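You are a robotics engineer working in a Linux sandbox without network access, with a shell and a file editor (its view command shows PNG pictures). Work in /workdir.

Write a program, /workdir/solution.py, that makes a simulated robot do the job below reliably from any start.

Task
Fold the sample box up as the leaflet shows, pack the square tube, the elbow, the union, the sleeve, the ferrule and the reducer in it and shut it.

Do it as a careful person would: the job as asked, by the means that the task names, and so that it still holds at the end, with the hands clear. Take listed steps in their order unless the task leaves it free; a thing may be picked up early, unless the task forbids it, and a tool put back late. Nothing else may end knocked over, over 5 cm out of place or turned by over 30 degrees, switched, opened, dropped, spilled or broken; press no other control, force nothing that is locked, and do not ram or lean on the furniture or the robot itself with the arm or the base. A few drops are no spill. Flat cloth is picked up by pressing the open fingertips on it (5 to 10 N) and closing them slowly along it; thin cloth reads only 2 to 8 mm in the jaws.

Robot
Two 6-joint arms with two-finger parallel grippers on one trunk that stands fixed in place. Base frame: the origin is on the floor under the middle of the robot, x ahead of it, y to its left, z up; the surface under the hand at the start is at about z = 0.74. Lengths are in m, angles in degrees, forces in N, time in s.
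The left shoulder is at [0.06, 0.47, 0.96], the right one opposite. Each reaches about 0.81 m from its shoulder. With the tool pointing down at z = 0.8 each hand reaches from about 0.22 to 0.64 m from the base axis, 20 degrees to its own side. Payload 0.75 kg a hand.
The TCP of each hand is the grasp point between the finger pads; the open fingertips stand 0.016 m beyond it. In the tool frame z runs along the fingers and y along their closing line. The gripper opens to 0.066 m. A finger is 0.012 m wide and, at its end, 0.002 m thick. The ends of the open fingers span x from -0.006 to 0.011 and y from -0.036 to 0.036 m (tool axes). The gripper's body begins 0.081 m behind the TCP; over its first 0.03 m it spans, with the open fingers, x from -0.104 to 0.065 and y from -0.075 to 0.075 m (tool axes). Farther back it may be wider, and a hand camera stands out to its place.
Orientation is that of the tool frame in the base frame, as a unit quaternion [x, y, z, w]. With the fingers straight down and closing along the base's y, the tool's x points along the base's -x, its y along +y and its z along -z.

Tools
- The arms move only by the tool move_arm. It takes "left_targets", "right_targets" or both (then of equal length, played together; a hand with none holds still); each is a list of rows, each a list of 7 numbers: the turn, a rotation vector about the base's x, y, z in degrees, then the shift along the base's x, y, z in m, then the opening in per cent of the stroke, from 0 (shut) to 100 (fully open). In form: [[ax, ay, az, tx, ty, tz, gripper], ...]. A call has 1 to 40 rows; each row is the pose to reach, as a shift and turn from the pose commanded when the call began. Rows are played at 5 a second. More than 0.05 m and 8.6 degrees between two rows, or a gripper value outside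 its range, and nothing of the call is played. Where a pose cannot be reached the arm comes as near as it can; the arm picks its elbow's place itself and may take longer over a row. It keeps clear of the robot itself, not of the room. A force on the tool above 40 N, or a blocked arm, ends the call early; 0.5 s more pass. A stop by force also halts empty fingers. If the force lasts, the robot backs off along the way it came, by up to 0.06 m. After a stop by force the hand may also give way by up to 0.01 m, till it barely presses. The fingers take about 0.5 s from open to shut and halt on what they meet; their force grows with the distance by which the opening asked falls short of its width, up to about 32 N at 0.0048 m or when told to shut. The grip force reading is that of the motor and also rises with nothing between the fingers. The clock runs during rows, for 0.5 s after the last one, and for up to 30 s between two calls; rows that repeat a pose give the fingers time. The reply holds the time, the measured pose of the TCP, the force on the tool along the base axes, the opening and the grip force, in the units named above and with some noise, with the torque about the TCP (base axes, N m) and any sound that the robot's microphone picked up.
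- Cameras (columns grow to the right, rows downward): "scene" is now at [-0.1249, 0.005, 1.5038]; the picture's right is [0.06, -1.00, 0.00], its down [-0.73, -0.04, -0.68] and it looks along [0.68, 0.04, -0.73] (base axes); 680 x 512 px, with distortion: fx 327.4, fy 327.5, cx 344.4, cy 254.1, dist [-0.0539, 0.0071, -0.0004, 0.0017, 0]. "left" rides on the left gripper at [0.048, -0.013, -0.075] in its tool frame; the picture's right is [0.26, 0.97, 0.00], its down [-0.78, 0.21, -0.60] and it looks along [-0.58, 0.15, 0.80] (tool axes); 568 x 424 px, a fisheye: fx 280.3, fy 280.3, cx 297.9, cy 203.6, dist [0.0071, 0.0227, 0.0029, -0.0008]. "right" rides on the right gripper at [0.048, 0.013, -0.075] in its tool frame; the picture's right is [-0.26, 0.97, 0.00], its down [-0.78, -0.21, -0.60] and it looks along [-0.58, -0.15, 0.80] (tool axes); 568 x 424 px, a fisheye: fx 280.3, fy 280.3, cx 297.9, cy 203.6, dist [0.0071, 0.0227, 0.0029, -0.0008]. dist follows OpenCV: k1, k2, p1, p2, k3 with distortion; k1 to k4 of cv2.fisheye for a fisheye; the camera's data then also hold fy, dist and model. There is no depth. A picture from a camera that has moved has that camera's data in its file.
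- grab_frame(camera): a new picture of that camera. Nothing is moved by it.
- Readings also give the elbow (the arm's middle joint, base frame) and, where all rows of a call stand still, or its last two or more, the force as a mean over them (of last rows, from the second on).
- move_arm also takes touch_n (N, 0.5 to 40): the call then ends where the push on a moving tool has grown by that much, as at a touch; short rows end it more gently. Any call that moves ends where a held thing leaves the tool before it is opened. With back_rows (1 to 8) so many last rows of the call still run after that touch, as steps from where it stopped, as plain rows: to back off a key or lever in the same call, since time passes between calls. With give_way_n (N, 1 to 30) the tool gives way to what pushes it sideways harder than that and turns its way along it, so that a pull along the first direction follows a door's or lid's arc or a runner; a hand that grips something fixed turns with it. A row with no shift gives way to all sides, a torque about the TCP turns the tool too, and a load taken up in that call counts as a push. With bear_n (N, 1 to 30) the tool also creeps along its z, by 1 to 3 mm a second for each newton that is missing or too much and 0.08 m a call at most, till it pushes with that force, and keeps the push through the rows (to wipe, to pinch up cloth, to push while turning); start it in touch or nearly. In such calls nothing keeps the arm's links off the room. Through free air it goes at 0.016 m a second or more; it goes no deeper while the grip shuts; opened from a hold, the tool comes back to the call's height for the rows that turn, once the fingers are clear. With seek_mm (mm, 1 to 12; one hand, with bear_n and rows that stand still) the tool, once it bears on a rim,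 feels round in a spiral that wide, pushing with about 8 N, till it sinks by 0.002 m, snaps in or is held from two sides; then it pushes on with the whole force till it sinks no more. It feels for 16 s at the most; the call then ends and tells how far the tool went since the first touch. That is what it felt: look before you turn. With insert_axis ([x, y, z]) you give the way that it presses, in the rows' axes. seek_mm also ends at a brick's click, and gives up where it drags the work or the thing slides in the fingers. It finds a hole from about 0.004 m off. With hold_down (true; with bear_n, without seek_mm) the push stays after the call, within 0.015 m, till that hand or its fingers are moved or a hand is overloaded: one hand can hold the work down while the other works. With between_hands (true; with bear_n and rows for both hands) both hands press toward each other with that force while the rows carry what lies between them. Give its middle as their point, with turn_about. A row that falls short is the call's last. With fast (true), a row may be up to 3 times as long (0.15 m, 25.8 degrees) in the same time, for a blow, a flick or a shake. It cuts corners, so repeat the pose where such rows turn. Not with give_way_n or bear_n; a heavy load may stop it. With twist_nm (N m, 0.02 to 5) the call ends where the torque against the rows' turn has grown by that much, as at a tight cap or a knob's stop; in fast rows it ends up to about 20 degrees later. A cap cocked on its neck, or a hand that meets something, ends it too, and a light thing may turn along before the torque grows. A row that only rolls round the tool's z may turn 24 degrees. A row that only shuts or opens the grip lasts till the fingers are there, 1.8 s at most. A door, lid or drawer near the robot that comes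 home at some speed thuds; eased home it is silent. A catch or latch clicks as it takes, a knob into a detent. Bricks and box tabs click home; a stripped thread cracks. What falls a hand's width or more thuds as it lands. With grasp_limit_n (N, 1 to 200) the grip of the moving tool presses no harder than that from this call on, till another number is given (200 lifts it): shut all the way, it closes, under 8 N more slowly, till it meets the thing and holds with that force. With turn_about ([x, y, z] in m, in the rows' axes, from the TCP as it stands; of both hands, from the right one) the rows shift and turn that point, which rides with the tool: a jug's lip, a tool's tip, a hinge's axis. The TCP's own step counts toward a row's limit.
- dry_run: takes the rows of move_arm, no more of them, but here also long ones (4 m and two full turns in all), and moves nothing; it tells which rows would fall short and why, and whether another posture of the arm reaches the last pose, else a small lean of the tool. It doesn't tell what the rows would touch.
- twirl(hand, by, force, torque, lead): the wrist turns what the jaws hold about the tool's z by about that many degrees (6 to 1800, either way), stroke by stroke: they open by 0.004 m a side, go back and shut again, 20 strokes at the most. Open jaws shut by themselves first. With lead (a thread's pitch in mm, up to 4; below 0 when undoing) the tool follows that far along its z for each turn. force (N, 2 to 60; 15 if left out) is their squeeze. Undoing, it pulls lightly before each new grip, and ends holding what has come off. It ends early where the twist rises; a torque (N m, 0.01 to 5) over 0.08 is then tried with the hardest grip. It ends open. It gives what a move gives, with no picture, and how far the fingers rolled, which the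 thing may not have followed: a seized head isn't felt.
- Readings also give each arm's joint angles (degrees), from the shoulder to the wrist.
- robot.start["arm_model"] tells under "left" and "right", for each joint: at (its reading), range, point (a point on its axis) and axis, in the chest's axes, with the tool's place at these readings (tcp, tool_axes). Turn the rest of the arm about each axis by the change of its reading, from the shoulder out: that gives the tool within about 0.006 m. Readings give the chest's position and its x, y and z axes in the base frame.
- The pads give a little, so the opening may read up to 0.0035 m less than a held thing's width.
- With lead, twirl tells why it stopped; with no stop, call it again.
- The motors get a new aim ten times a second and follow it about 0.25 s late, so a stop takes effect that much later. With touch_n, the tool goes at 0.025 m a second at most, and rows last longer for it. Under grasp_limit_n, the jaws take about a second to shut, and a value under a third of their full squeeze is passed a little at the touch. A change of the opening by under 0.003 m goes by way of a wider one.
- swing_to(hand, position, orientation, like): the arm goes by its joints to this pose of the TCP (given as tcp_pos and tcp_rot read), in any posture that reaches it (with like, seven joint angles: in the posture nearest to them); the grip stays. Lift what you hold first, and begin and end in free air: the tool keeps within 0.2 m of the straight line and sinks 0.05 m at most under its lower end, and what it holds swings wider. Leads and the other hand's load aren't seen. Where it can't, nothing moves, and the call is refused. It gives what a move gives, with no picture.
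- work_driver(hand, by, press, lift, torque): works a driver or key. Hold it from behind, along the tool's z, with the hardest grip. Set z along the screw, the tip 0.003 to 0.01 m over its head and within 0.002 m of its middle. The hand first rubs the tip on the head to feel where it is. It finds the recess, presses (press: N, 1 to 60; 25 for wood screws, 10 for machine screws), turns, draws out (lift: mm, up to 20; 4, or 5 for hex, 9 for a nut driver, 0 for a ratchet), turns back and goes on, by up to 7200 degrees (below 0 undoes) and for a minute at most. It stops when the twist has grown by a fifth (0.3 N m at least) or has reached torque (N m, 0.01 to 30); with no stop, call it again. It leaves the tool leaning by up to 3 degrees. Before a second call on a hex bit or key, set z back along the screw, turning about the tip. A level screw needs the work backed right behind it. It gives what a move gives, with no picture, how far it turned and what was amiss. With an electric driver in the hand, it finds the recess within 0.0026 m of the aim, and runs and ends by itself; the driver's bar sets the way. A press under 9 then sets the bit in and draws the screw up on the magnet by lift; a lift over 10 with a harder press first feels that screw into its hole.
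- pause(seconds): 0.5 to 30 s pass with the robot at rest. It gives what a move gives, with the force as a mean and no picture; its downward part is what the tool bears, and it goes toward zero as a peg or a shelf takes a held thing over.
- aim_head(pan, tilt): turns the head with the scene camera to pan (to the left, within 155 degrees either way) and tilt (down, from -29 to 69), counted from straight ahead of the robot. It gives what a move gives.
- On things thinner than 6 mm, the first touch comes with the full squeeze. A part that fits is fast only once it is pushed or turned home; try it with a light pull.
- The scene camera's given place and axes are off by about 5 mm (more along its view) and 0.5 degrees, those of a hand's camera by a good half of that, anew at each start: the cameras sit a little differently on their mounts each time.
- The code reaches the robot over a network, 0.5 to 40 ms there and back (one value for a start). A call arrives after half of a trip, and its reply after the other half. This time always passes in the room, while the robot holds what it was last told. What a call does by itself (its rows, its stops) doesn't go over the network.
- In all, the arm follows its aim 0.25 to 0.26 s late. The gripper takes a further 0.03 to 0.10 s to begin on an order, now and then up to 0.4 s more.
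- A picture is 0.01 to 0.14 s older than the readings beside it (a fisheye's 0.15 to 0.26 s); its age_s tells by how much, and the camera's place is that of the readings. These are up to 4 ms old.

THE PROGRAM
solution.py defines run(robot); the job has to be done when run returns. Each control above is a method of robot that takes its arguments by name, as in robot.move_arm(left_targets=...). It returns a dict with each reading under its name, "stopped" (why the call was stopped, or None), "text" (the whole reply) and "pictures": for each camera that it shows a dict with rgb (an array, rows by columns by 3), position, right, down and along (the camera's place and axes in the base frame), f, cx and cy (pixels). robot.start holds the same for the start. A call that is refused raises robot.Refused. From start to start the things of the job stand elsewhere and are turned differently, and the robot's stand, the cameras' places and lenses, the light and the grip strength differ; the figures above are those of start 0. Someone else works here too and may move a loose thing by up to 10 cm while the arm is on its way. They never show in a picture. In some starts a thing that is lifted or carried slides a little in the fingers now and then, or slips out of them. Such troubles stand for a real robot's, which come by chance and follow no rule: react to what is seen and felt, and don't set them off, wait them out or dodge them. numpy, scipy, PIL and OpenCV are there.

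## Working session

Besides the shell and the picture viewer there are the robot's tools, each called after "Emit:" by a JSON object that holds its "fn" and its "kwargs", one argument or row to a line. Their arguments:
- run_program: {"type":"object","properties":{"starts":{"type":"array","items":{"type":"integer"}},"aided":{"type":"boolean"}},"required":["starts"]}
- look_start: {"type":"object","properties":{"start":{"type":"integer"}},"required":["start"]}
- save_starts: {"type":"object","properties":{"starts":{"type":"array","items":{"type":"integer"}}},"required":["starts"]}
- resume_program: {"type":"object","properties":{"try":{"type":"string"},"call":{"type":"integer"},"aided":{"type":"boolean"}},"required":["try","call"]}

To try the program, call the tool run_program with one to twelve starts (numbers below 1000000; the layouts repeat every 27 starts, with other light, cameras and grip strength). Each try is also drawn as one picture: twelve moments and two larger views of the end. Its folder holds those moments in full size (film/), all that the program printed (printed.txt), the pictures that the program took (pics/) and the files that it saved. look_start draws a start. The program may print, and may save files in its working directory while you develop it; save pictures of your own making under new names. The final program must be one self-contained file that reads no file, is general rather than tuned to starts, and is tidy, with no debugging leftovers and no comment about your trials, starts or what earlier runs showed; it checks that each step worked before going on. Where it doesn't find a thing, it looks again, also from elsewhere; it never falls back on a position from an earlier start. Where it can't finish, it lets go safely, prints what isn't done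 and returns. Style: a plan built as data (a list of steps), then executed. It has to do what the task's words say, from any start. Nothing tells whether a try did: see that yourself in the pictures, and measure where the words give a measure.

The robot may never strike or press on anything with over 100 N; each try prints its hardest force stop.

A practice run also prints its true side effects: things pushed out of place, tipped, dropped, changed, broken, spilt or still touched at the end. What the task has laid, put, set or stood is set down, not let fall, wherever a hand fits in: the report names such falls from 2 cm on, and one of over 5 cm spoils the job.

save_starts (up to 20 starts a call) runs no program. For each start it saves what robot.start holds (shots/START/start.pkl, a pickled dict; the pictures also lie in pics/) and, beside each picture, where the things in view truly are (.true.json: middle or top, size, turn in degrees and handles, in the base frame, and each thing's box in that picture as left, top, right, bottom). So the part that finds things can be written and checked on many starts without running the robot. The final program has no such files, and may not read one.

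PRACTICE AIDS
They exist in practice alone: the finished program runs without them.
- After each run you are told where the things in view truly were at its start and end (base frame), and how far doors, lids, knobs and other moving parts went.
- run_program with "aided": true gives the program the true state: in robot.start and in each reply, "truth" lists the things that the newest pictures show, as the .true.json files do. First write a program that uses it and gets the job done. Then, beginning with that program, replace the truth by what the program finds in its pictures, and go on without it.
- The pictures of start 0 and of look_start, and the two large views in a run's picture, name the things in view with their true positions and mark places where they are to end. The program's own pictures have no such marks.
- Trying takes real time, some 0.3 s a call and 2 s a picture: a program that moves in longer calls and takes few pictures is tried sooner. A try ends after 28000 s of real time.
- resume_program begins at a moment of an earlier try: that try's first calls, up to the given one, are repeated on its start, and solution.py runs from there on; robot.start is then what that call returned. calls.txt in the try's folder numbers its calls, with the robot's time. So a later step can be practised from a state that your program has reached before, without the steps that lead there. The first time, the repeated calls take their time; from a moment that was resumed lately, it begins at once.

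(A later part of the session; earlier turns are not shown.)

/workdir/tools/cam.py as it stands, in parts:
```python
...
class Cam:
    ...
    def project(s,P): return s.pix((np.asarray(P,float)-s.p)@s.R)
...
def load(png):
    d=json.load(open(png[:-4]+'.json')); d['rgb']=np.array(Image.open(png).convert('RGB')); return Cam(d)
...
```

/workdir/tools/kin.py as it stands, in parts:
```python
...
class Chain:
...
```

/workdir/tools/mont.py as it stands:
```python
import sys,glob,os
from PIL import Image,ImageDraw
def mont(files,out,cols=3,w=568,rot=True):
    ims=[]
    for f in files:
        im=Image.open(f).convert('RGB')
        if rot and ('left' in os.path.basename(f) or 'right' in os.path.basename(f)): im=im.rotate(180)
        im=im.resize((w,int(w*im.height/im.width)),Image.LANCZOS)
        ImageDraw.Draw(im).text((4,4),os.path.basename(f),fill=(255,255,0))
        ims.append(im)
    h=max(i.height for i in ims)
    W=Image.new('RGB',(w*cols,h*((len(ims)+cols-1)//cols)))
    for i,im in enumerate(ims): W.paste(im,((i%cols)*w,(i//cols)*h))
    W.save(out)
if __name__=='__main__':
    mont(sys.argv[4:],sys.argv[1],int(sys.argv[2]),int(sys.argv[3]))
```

```bash
cd /workdir; python3 - <<'E'
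import sys,pickle; sys.path.insert(0,'/workdir/tools')
from cam import *; from kin import *
np.set_printoptions(precision=2,suppress=True,linewidth=200)
for run in ('005_start7',):
  d=pickle.load(open(f'/workdir/runs/{run}/log.pkl','rb')); st=d['start']
  for h in ('left',):
    ch=Chain(st,h); prev=None
    for e in [e for e in d['log'] if e['h']==h]:
        q=np.radians(np.array(e['s'][h+'_joint angles'])[IDX])
        p=np.array(e['s'][h+'_tcp_pos']); Rt=Rot.from_quat(e['s'][h+'_tcp_rot']).as_matrix()
        qc,_=ch.ik(e['cmd'][0],e['cmd'][1].as_matrix(),q); qr,_=ch.ik(p,Rt,q)
        J=ch.jac(q)[2]; w=np.r_[e['s'][h+'_mean force'],e['s'][h+'_ft_torque']]
        print('move',np.degrees(qc-prev).round(0) if prev is not None else '','err',np.degrees(qr-qc),'tau',J.T@w); prev=qc
E
```

```text
move  err [-0.45 -0.99  1.08  0.06 -0.34 -0.34] tau [-0.2   1.37  4.2  -0.04  2.41  0.  ]
move [  6.  21. -31.  -0.  10. -39.] err [-0.32 -1.05  1.6   0.8  -0.41 -0.  ] tau [ 0.03  2.16  4.54 -0.04  3.68  0.03]
move [-16.  -9.  19.  -0. -11. -61.] err [-0.53  2.1  -0.6   1.21  1.56 -0.45] tau [-0.   -0.93 -5.32  0.07 -4.05  0.04]
move [ -7. -10.  18.  -0.  -7.  -7.] err [-0.39  1.75 -0.53  1.19  2.03 -0.61] tau [ 0.22 -0.57 -4.6   0.09 -3.05  0.02]
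move [ -7.   2.  16.  25. -25. -24.] err [-0.1  -0.54 -0.81  0.47  2.75 -0.2 ] tau [ 0.05 -2.09 -1.97  0.29 -0.31 -0.02]
move [  7. -12.  22.   4. -11.   1.] err [-0.93  0.81 -0.92 -0.06  3.38 -0.45] tau [-0.74  0.63 -3.    0.08 -1.72 -0.1 ]
move [ 19.   0.  -3. -32.   1.  89.] err [-0.59 -1.2   1.09  1.69  0.13 -1.56] tau [-0.13  1.26  3.12  0.04  1.29  0.03]
move [  8.  12. -22.  -1.  10.   8.] err [-0.36 -1.63  1.72  1.27 -0.46 -1.15] tau [-0.16  0.71  3.7   0.08  1.95  0.03]
move [ 3.  3. -5. -7.  8. 51.] err [ 0.05 -1.41  1.7  -0.15 -0.68  0.1 ] tau [-0.55  0.91  3.69  0.13  2.36 -0.  ]
move [ -7. -13.  23.  -1. -11.  -4.] err [ 0.52  0.57  0.76 -0.21 -0.57  0.7 ] tau [ 0.4   0.34 -3.37 -0.01 -1.92  0.07]
move [-11.  15. -28.  12.   7. -65.] err [-0.3  -0.99  0.54  1.46  0.43 -1.14] tau [0.33 1.03 4.18 0.12 2.38 0.04]
move [-14.   6. -11.  15.   8. -67.] err [-0.07  0.03 -0.45  0.74  2.08 -0.29] tau [ 0.9   1.19  4.49 -0.26  2.86 -0.01]
move [  9.   0.   6.  10. -30.  26.] err [-0.69 -0.12  0.5   2.63  1.   -3.13] tau [-0.47 -1.58 -2.59  0.09 -1.   -0.1 ]
move [ 16.   1.  -3. -20.  -3.  32.] err [-0.6  -1.22  1.63  3.01  0.42 -3.26] tau [ 0.25  0.19  3.67 -0.01  2.36  0.04]
move [ -2. -25.  38.  -8.  12.  19.] err [-0.54  1.08 -0.29  2.01 -0.06 -2.27] tau [ 0.13  0.64 -3.16  0.1  -2.24  0.03]
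move [-11. -14.   5.   3.  18. -13.] err [-0.59  1.07 -1.12  1.34  1.13 -1.28] tau [ 0.19 -0.1  -3.52  0.23 -2.45  0.05]
move [ 11.  14.  -5.  -3. -18.  13.] err [-0.67 -1.31  0.66  1.58  0.72 -1.72] tau [-0.28  0.76  3.65 -0.02  2.16  0.01]
```

```bash
cd /workdir; cat > solution.py <<'E'
import numpy as np, pickle
from scipy.spatial.transform import Rotation as Rot
def run(robot):
    s=robot.start; log=[]
    cmd={h:(np.array(s[h+'_tcp_pos']),Rot.from_quat(s[h+'_tcp_rot'])) for h in ('left','right')}
    def go(hand,p,R,g=100,hold=0,tag=''):
        nonlocal s
        p0,R0=cmd[hand]
        rv=(R*R0.inv()).as_rotvec(degrees=True);d=np.array(p)-p0
        n=int(max(np.linalg.norm(rv)/8,np.linalg.norm(d)/0.04))+1
        rows=[list(rv*(i+1)/n)+list(d*(i+1)/n)+[g] for i in range(n)]
        s=robot.move_arm(**{hand+'_targets':rows+[rows[-1]]*hold})
        cmd[hand]=(np.array(p),R)
        log.append(dict(h=hand,cmd=cmd[hand],s=s,tag=tag))
    def shot(h):
        r=robot.grab_frame(camera=h)
        log.append(dict(h=h,s=s,r=r,tag='shot'))
    D=Rot.from_quat([0,1,0,0])
    Rz=lambda a:Rot.from_euler('z',a,degrees=True)
    Ry=lambda a:Rot.from_euler('y',a,degrees=True)
    Rx=lambda a:Rot.from_euler('x',a,degrees=True)
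    go('right',[0.33,-0.35,1.0],D)
    p=np.array([0.35,0.15,0.82]);R=Rz(-45)*Ry(-20)*D
    go('left',p,R,tag='s')
    for i in range(4):
        s=robot.pause(seconds=0.5); log.append(dict(h='left',cmd=cmd['left'],s=s,tag='p'))
    for ax in (2,0):
        for k in [3,6,9,12,15,12,9,6,3,0,-3,-6,-9,-12,-15,0]:
            go('left',p+np.eye(3)[ax]*k/1000,R,tag=f'a{ax} {k}')
    for k in [3,6,9,6,3,0,-3,-6,-9,0]:
        go('left',p,Rz(-45)*Ry(-20+k)*D,tag=f'r {k}')
    # finger views
    go('left',[0.33,0.2,0.95],D)
    for g,roll in ((100,0),(0,0),(100,90),(100,-90),(100,180)):
        go('right',[0.36,0.0,0.84],Rx(90)*Rz(roll-0.01)*D,g,2)
        for q,RR in (([0.39,0.0,0.92],Rz(-90)*D),([0.39,0.03,0.92],Rz(-90)*D),([0.33,0.03,0.92],Rz(-90)*D)):
            go('left',np.array(q)+[0,0.03,0],Rz(-90)*Ry(0)*D,hold=2); shot('left')
        shot('right')
        go('left',[0.33,0.2,0.95],Rz(-90)*D)
    pickle.dump(dict(log=log,start=robot.start),open('log.pkl','wb'))
E
```

```text
(no output)
```

Emit:
{"fn": "run_program", "kwargs": {
  "starts": [7],
  "aided": true
}}

```text
start 7: the program ran to its end; ended at 85 s after 94 calls; force stops 0; side effects: none; picture: runs/006_start7/film.png
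truly, at the start (base frame, m): sample box middle [0.442, 0.01, 0.741], turned 180.0 degrees; square tube middle [0.298, 0.448, 0.75], turned -30.0 degrees; sample box inside top [0.442, 0.009, 0.742], turned 180.0 degrees; elbow middle [0.475, 0.386, 0.752], turned -103.0 degrees; union middle [0.596, 0.264, 0.755], turned 92.0 degrees; sleeve middle [0.518, -0.3, 0.752], turned 121.0 degrees; ferrule middle [0.389, -0.353, 0.751], turned -144.0 degrees; reducer middle [0.466, -0.507, 0.755], turned -48.0 degrees; sample box lid middle [0.441, -0.19, 0.741], turned to 0.0 degrees (shut 90.0, open 0.0); sample box right lid wing middle [0.323, -0.193, 0.741], turned to -0.0 degrees (shut 90.0, open 0.0); sample box back wall middle [0.442, -0.092, 0.741], turned to -0.0 degrees (shut 90.0, open 0.0); sample box right back ear middle [0.314, -0.091, 0.741], turned to -0.0 degrees (shut 90.0, open 0.0); sample box lid flap middle [0.441, -0.284, 0.741], turned to -0.0 degrees (shut 90.0, open 0.0); sample box right front ear middle [0.315, 0.112, 0.741], turned to -0.0 degrees (shut 90.0, open 0.0); sample box left lid wing middle [0.56, -0.194, 0.741], turned to 0.0 degrees (shut 90.0, open 0.0); sample box right side middle [0.314, 0.01, 0.741], turned to -0.0 degrees (shut 90.0, open 0.0)
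truly, at the end (base frame, m): sample box middle [0.442, 0.01, 0.741], turned 180.0 degrees; square tube middle [0.298, 0.448, 0.75], turned -30.0 degrees; elbow middle [0.475, 0.386, 0.752], turned -103.0 degrees; union middle [0.596, 0.264, 0.755], turned 92.0 degrees; ferrule middle [0.389, -0.353, 0.751], turned -144.0 degrees; reducer middle [0.466, -0.507, 0.755], turned -48.0 degrees; sample box right side middle [0.314, 0.01, 0.741], turned to -0.0 degrees (shut 90.0, open 0.0); sample box right back ear middle [0.314, -0.091, 0.741], turned to -0.0 degrees (shut 90.0, open 0.0); sample box right front ear middle [0.315, 0.112, 0.741], turned to -0.0 degrees (shut 90.0, open 0.0); sample box back wall middle [0.442, -0.092, 0.741], turned to -0.0 degrees (shut 90.0, open 0.0); sample box front wall middle [0.442, 0.111, 0.741], turned to -0.0 degrees (shut 90.0, open 0.0); sample box wall top middle [0.442, 0.141, 0.741], turned to -0.0 degrees (shut 90.0, open 0.0); sample box inner wall middle [0.443, 0.17, 0.741], turned to -0.0 degrees (shut 90.0, open 0.0); sample box right lid wing middle [0.323, -0.193, 0.741], turned to -0.0 degrees (shut 90.0, open 0.0); sample box lid middle [0.441, -0.19, 0.741], turned to 0.0 degrees (shut 90.0, open 0.0); sample box left side middle [0.57, 0.009, 0.741], turned to 0.0 degrees (shut 90.0, open 0.0)
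truly, parts that move: sample box lid turns from 90 (shut) to 0 (open) degrees: 0 at the start, 0 to 0 on the way, 0 at the end; sample box right lid wing turns from 90 (shut) to 0 (open) degrees: -0 at the start, -0 to -0 on the way, -0 at the end; sample box back wall turns from 90 (shut) to 0 (open) degrees: -0 at the start, -0 to -0 on the way, -0 at the end; sample box right back ear turns from 90 (shut) to 0 (open) degrees: -0 at the start, -0 to -0 on the way, -0 at the end; sample box lid flap turns from 90 (shut) to 0 (open) degrees: -0 at the start, -0 to -0 on the way, -0 at the end; sample box right front ear turns from 90 (shut) to 0 (open) degrees: -0 at the start, -0 to -0 on the way, -0 at the end; sample box left lid wing turns from 90 (shut) to 0 (open) degrees: 0 at the start, 0 to 0 on the way, 0 at the end; sample box right side turns from 90 (shut) to 0 (open) degrees: -0 at the start, -0 to -0 on the way, -0 at the end
```

```bash
cd /workdir; R=$(ls -d runs/* | tail -1); python3 - <<E
import sys,pickle; sys.path.insert(0,'/workdir/tools')
from cam import *; from kin import *
np.set_printoptions(precision=1,suppress=True,linewidth=200)
d=pickle.load(open('$R/log.pkl','rb')); st=d['start']; h='left'
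ch=Chain(st,h)
for e in d['log']:
    if e['s']['stopped']: print('STOP',e['s']['stopped'])
    if e['tag'] in('','shot'): continue
    q=np.radians(np.array(e['s'][h+'_joint angles'])[IDX])
    p=np.array(e['s'][h+'_tcp_pos']); Rt=Rot.from_quat(e['s'][h+'_tcp_rot']).as_matrix()
    qc,_=ch.ik(e['cmd'][0],e['cmd'][1].as_matrix(),q); qr,_=ch.ik(p,Rt,q)
    print(e['tag'],(p-e['cmd'][0])*1000,np.degrees(qr-qc),np.degrees(q),e['s'][h+'_ft_force'])
E
python3 tools/mont.py /tmp/a.png 3 568 $(ls $R/pics/*left.png | sed -n '2,3p;5,6p;8,9p;11,12p;14p')
```

```text
s [-1.9  0.  10.5] [-0.2 -1.8  0.3  2.3  0.9 -2.1] [ 48.1  17.5 117.1  -0.5  24.9   3.5] [1.6, -2.6, 5.0]
p [-2.6  0.6  8.8] [-0.2 -1.7  0.6  2.3  0.5 -2.4] [ 48.1  17.6 117.3  -0.5  24.7   3.3] [0.1, -1.6, 5.1]
p [-2.7  0.8  8.6] [-0.2 -1.7  0.7  2.3  0.5 -2.4] [ 48.1  17.6 117.3  -0.5  24.7   3.3] [1.4, -0.8, 4.0]
p [-2.8  1.   8.3] [-0.3 -1.7  0.7  2.4  0.4 -2.4] [ 48.1  17.7 117.3  -0.5  24.6   3.3] [-0.2, -1.8, 4.8]
p [-2.7  1.1  8.3] [-0.3 -1.7  0.7  2.4  0.4 -2.4] [ 48.1  17.7 117.4  -0.5  24.6   3.3] [-0.6, 0.1, 3.7]
a2 3 [-3.   1.5  5. ] [-0.3 -1.2  0.7  2.3  0.2 -2.4] [ 48.1  17.7 117.4  -0.4  24.8   3.2] [-1.6, 0.9, 0.3]
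a2 6 [-4.1  2.8  1.2] [-0.3 -0.8  0.9  2.3  0.1 -2.5] [ 48.   17.7 117.4  -0.4  25.3   3.1] [-2.4, 1.7, -1.7]
a2 9 [-4.7  3.9 -2.1] [-0.3 -0.3  0.8  2.2  0.3 -2.4] [ 48.   17.7 117.4  -0.4  25.8   3.1] [-3.8, 2.5, -4.1]
a2 12 [-5.6  4.9 -5.4] [-0.4  0.1  1.   2.3  0.1 -2.4] [ 48.   17.7 117.3  -0.4  26.2   3.1] [-3.2, 3.1, -4.7]
a2 15 [-5.7  5.  -7.2] [-0.4  0.4  0.9  2.3  0.2 -2.5] [ 48.   17.7 117.   -0.4  26.9   3.1] [-2.3, 1.9, -6.9]
a2 12 [-5.5  4.7 -4. ] [-0.3 -0.   0.7  2.3  0.8 -2.5] [ 48.   17.6 117.   -0.3  26.9   3. ] [-1.0, -1.0, -2.7]
a2 9 [-4.4  3.5 -0.4] [-0.4 -0.5  0.6  2.4  0.8 -2.5] [ 48.   17.6 117.   -0.3  26.4   3. ] [0.4, -1.9, -0.9]
a2 6 [-2.7  2.2  3. ] [-0.4 -0.8  0.5  2.3  0.6 -2.4] [ 48.   17.6 117.   -0.3  25.8   3. ] [3.2, -3.9, 1.1]
a2 3 [-1.9  1.   6.6] [-0.4 -1.2  0.3  2.5  0.7 -2.7] [ 47.9  17.6 117.   -0.3  25.3   3. ] [1.1, -3.1, 3.1]
a2 0 [-1.   0.1  8.8] [-0.4 -1.5  0.3  2.5  0.7 -2.6] [ 47.9  17.8 117.   -0.3  24.7   2.9] [1.8, -2.6, 4.3]
a2 -3 [-0.7 -0.1  9. ] [-0.4 -1.5  0.3  2.7  0.5 -2.9] [ 47.9  18.2 117.1  -0.3  24.2   2.9] [0.7, -2.4, 4.7]
a2 -6 [-0.9  0.1  9.3] [-0.4 -1.6  0.4  2.7  0.5 -3. ] [ 47.9  18.6 117.3  -0.3  23.6   2.9] [2.1, -1.9, 4.9]
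a2 -9 [-0.9  0.3 10.4] [-0.4 -1.7  0.3  2.6  0.9 -2.8] [ 47.9  18.8 117.3  -0.3  23.4   3. ] [0.9, -0.8, 5.5]
a2 -12 [-0.9  0.4  9.3] [-0.4 -1.6  0.4  2.7  0.7 -2.9] [ 47.9  19.5 117.3  -0.3  22.8   3. ] [0.8, -1.2, 4.7]
a2 -15 [-0.5 -0.2  9.2] [-0.4 -1.5  0.3  2.6  0.6 -2.9] [ 47.9  19.9 117.4  -0.4  22.2   3.1] [2.8, -1.8, 5.1]
a2 0 [-4.9  5.1 -8. ] [-0.4  0.6  0.8  2.3 -0.1 -2.4] [ 47.9  19.9 117.4  -0.4  24.2   3.2] [0.3, -0.6, -6.9]
a0 3 [-7.   6.  -7.7] [-0.3  0.3  1.1  2.6  0.1 -2.8] [ 47.7  19.9 117.4  -0.1  24.4   2.6] [-2.7, 1.6, -6.7]
a0 6 [-7.1  5.2 -5.9] [-0.2  0.   1.2  2.4  0.1 -2.5] [ 47.4  19.8 116.9   0.1  24.6   2.1] [-4.5, 2.8, -6.1]
a0 9 [-7.4  5.2 -4.3] [-0.2 -0.3  1.3  2.1  0.  -2.1] [ 47.1  19.8 116.6   0.4  24.7   1.5] [-3.9, 4.0, -3.8]
a0 12 [-6.   2.8 -0.7] [-0.1 -0.6  1.   2.1  0.1 -2. ] [ 46.9  19.8 115.8   0.5  25.1   1.1] [-5.5, 5.3, -0.4]
a0 15 [-5.7  3.1  0.7] [-0.2 -0.8  1.1  2.3  0.1 -2.3] [ 46.5  19.8 115.4   0.9  25.2   0.5] [-7.1, 6.1, -0.7]
a0 12 [-3.   2.7  0.8] [-0.4 -0.5  0.6  2.4  0.4 -2.6] [ 46.6  19.8 115.4   0.7  25.2   0.8] [3.5, -1.5, 0.5]
a0 9 [-2.3  2.8 -0.3] [-0.5 -0.3  0.4  2.4  0.4 -2.6] [ 46.8  19.8 115.6   0.5  25.2   1.2] [7.4, -4.5, -0.3]
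a0 6 [-2.3  3.7 -2.4] [-0.6 -0.   0.4  2.5  0.4 -2.8] [ 47.1  19.8 116.1   0.3  25.    1.6] [7.3, -7.0, -0.9]
a0 3 [-3.   4.  -4.4] [-0.5  0.3  0.3  2.3  0.6 -2.5] [ 47.5  19.8 116.6   0.   24.9   2.3] [8.1, -7.7, -4.0]
a0 0 [-3.1  3.9 -5.5] [-0.5  0.5  0.2  2.5  0.7 -2.7] [ 47.8  19.8 116.9  -0.3  24.9   2.9] [8.8, -9.2, -4.7]
a0 -3 [-4.   4.2 -6.6] [-0.4  0.6  0.4  2.5  0.5 -2.6] [ 48.3  19.6 117.5  -0.7  24.4   3.8] [8.6, -8.5, -5.5]
a0 -6 [-3.1  4.4 -5.8] [-0.6  0.5  0.3  2.7  0.6 -2.9] [ 48.5  19.2 117.9  -0.9  24.4   4.2] [8.6, -8.5, -4.9]
a0 -9 [-3.   4.8 -5.6] [-0.6  0.5  0.3  2.6  0.7 -2.9] [ 48.8  19.  118.4  -1.2  24.2   4.7] [9.0, -8.1, -4.9]
a0 -12 [-2.6  4.6 -5.6] [-0.6  0.5  0.3  2.5  0.5 -2.9] [ 49.2  18.7 118.8  -1.5  24.    5.3] [8.3, -8.9, -5.1]
a0 -15 [-2.2  4.7 -5. ] [-0.6  0.4  0.2  2.5  0.7 -2.8] [ 49.5  18.4 119.2  -1.8  23.9   5.9] [8.7, -9.0, -4.5]
a0 0 [-5.2  3.8  1. ] [-0.2 -0.9  1.2  2.1  0.1 -2.2] [ 48.1  18.4 117.9  -0.5  24.2   3.2] [-7.1, 5.4, -1.5]
r 3 [-3.5  2.2  5. ] [-0.5 -1.3  0.9  3.   0.2 -3.2] [ 47.8  18.9 115.2   0.7  28.8   1.9] [-8.4, 8.2, 1.3]
r 6 [-4.   3.1  5.9] [-0.3 -1.6  1.4  1.7 -0.2 -1.9] [ 47.8  19.6 113.1   0.6  32.9   1.9] [-7.5, 7.4, 1.3]
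r 9 [-4.8  2.9  4.9] [-0.3 -1.5  1.5  1.8 -0.4 -2. ] [ 47.8  20.8 110.6   0.9  37.3   1.7] [-8.3, 7.6, 0.8]
r 6 [-1.8  2.6  1.4] [-0.5 -0.4  0.2  1.7  0.8 -1.6] [ 47.7  20.8 111.9   0.2  34.    2.6] [6.1, -5.4, 0.4]
r 3 [-3.7  4.2 -6.3] [-0.5  0.7  0.1  2.4  1.  -2.4] [ 47.7  20.8 114.3   0.3  29.6   2.5] [8.3, -8.9, -4.4]
r 0 [-2.9  4.7 -6.4] [-0.6  0.6  0.1  2.6  0.9 -2.9] [ 47.7  19.9 116.9  -0.1  24.9   2.8] [8.2, -8.6, -4.5]
r -3 [-2.6  4.4 -6.2] [-0.8  0.6  0.1  4.   0.8 -4.3] [ 47.7  19.1 119.2  -0.1  20.3   2.8] [8.3, -9.0, -4.8]
r -6 [-2.6  5.1 -6.8] [-0.8  0.6  0.   5.1  1.1 -5.4] [ 47.7  18.6 121.5  -0.8  15.9   3.4] [8.4, -7.9, -6.2]
r -9 [-2.   4.8 -6.6] [-0.8  0.6  0.   7.4  0.9 -7.7] [ 47.8  18.1 123.7  -2.5  10.9   5.2] [8.6, -7.7, -5.6]
r 0 [-3.2  3.9  3.2] [-0.5 -1.2  1.3  2.6 -0.3 -3. ] [ 47.8  18.1 117.9   0.1  23.8   2.4] [-7.2, 6.4, 1.5]
```

View /tmp/a.png

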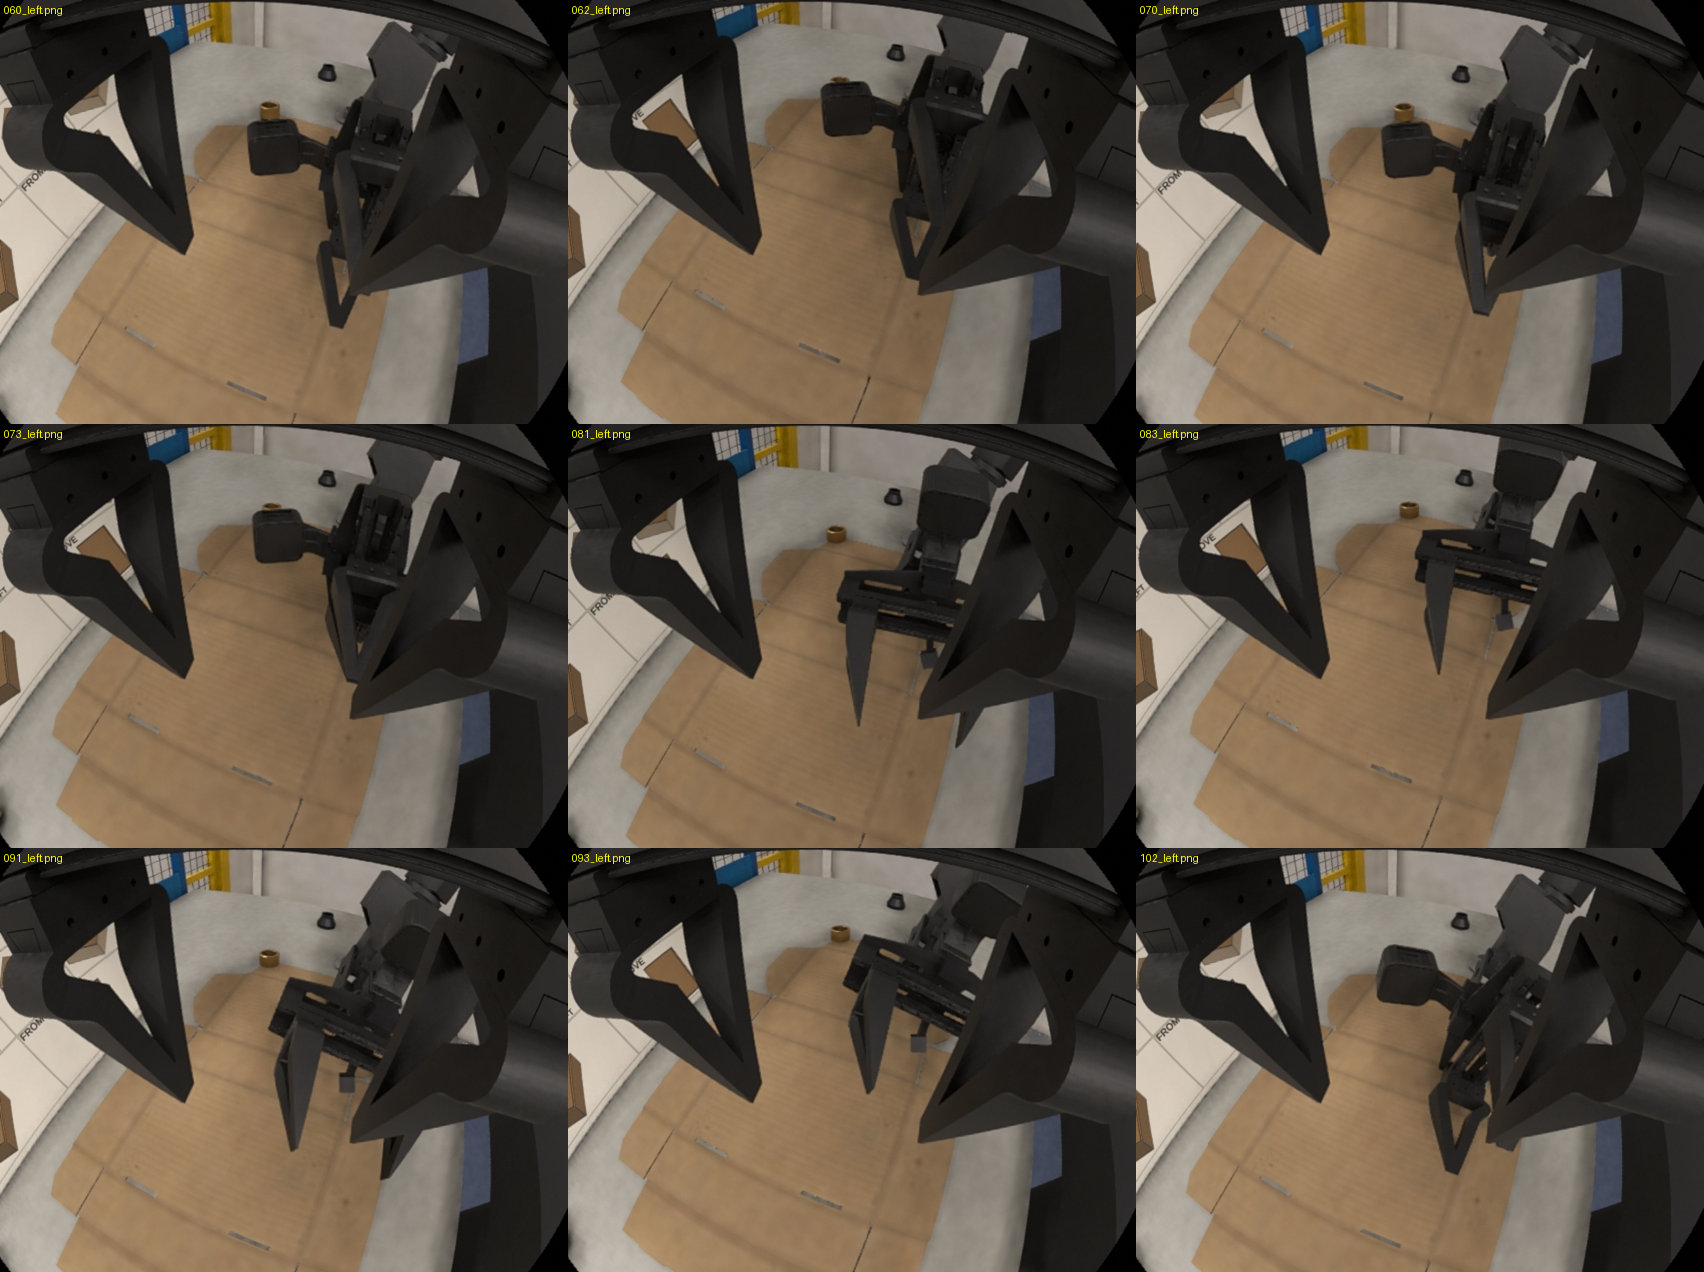

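```bash
cd /workdir; python3 - <<'E'
import sys,pickle; sys.path.insert(0,'/workdir/tools')
from cam import *; from kin import *
np.set_printoptions(precision=2,suppress=True,linewidth=200)
d=pickle.load(open('runs/006_start7/log.pkl','rb')); st=d['start']
cal={'left':(np.radians([-0.1,0.1,-0.1,0.4,-0.2,6.3]),np.array([3.8,-1.3,-4.9])/1000,np.radians([-.3,-.1,0])),'right':(np.radians([0.2,0.7,-0.3,-2.9,1.4,2.8]),np.array([-1,1.8,-1.8])/1000,np.radians([.6,-.3,0]))}
CH={h:Chain(st,h) for h in cal}
def true(s,h):
    q=np.radians(np.array(s[h+'_joint angles'])[IDX]); p=np.array(s[h+'_tcp_pos']); Rt=Rot.from_quat(s[h+'_tcp_rot']).as_matrix()
    p0,R0=CH[h].fk(q);p1,R1=CH[h].fk(q+cal[h][0]); return p+p1-p0,R1@R0.T@Rt,p,Rt
def cam(e):
    h=e['h'];c=Cam(e['r']['pictures'][h]); pt,R,p,Rt=true(e['s'],h)
    c.p=pt+R@(Rt.T@(c.p-p)+cal[h][1]); c.R=R@Rot.from_rotvec(cal[h][2]).as_matrix()@Rt.T@c.R; return c
S=[e for e in d['log'] if e['tag']=='shot']
ims=[]
def plane(c,p,R,a,b,n,off,ar=(-.06,.06),br=(-.11,.03),res=.00025):
    A,B=np.meshgrid(np.arange(*ar,res),np.arange(*br,res)); P=p+A[...,None]*R[:,a]+B[...,None]*R[:,b]+off*R[:,n]
    uv=c.project(P).astype(np.float32); im=cv2.remap(c.rgb,uv[...,0],uv[...,1],cv2.INTER_CUBIC)
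    im=(255*(im/255.)**.5).astype(np.uint8).copy()
    for v in np.arange(-.1,.1,.01):
        for w in np.arange(-.1,.03,.01): cv2.circle(im,(int((v-ar[0])/res),int((w-br[0])/res)),1,(255,0,0) if min(abs(v),abs(w))<1e-6 else (0,255,255),-1)
    print('cam in tool',R.T@(c.p-p))
    return im
for i,(a,n,off) in ((8,(1,0,0)),(9,(1,0,0)),(12,(1,0,0)),(4,(0,1,0)),(1,(0,1,.033)),(16,(0,1,.033))):
    e=S[i]; p,R,_,_=true(e['s'],'right'); c=cam(e)
    if off: off*=np.sign((c.p-p)@R[:,1])*-1
    ims.append(plane(c,p,R,a,2,n,off))
Image.fromarray(np.vstack([np.hstack(ims[:3]),np.hstack(ims[3:])])).save('/tmp/a.png')
h='left';ch=CH[h];E=[];T=[]
for e in d['log']:
    if e['tag'] in('','shot'): continue
    q=np.radians(np.array(e['s'][h+'_joint angles'])[IDX])
    p=np.array(e['s'][h+'_tcp_pos']); Rt=Rot.from_quat(e['s'][h+'_tcp_rot']).as_matrix()
    R0=Rot.from_quat(st[h+'_tcp_rot']).as_matrix(); D=Rot.from_quat([0,1,0,0]).as_matrix()
    qc,_=ch.ik(e['cmd'][0],e['cmd'][1].as_matrix()@R0.T@D,q); qr,_=ch.ik(p,Rt,q)
    E.append(qr-qc);T.append(ch.jac(q)[2].T@np.r_[e['s'][h+'_ft_force'],e['s'][h+'_ft_torque']])
E=np.array(E);T=np.array(T)
for j in range(6): print(j,np.polyfit(E[:,j],T[:,j],1),np.corrcoef(E[:,j],T[:,j])[0,1].round(2),np.degrees(np.percentile(E[:,j],[0,10,50,90,100])))
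E
```

```text
cam in tool [-0.17 -0.02  0.08]
cam in tool [-0.15 -0.03  0.11]
cam in tool [-0.15 -0.08  0.08]
cam in tool [-0.02  0.16  0.08]
cam in tool [-0.02  0.15  0.11]
cam in tool [-0.07  0.15  0.08]
0 [81.69  0.22] 0.58 [-0.49 -0.31 -0.08  0.07  0.22]
1 [68.57  0.62] 0.67 [-1.63 -1.51 -0.3   0.69  0.82]
2 [365.87  -1.87] 0.93 [-0.34 -0.25  0.07  0.77  1.07]
3 [-0.66  0.01] -0.12 [0.49 0.66 0.88 1.13 3.95]
4 [-141.23    2.75] -0.79 [0.36 0.81 1.26 1.68 1.88]
5 [-0.66 -0.02] -0.24 [-4.11 -1.37 -1.03 -0.64 -0.44]
```

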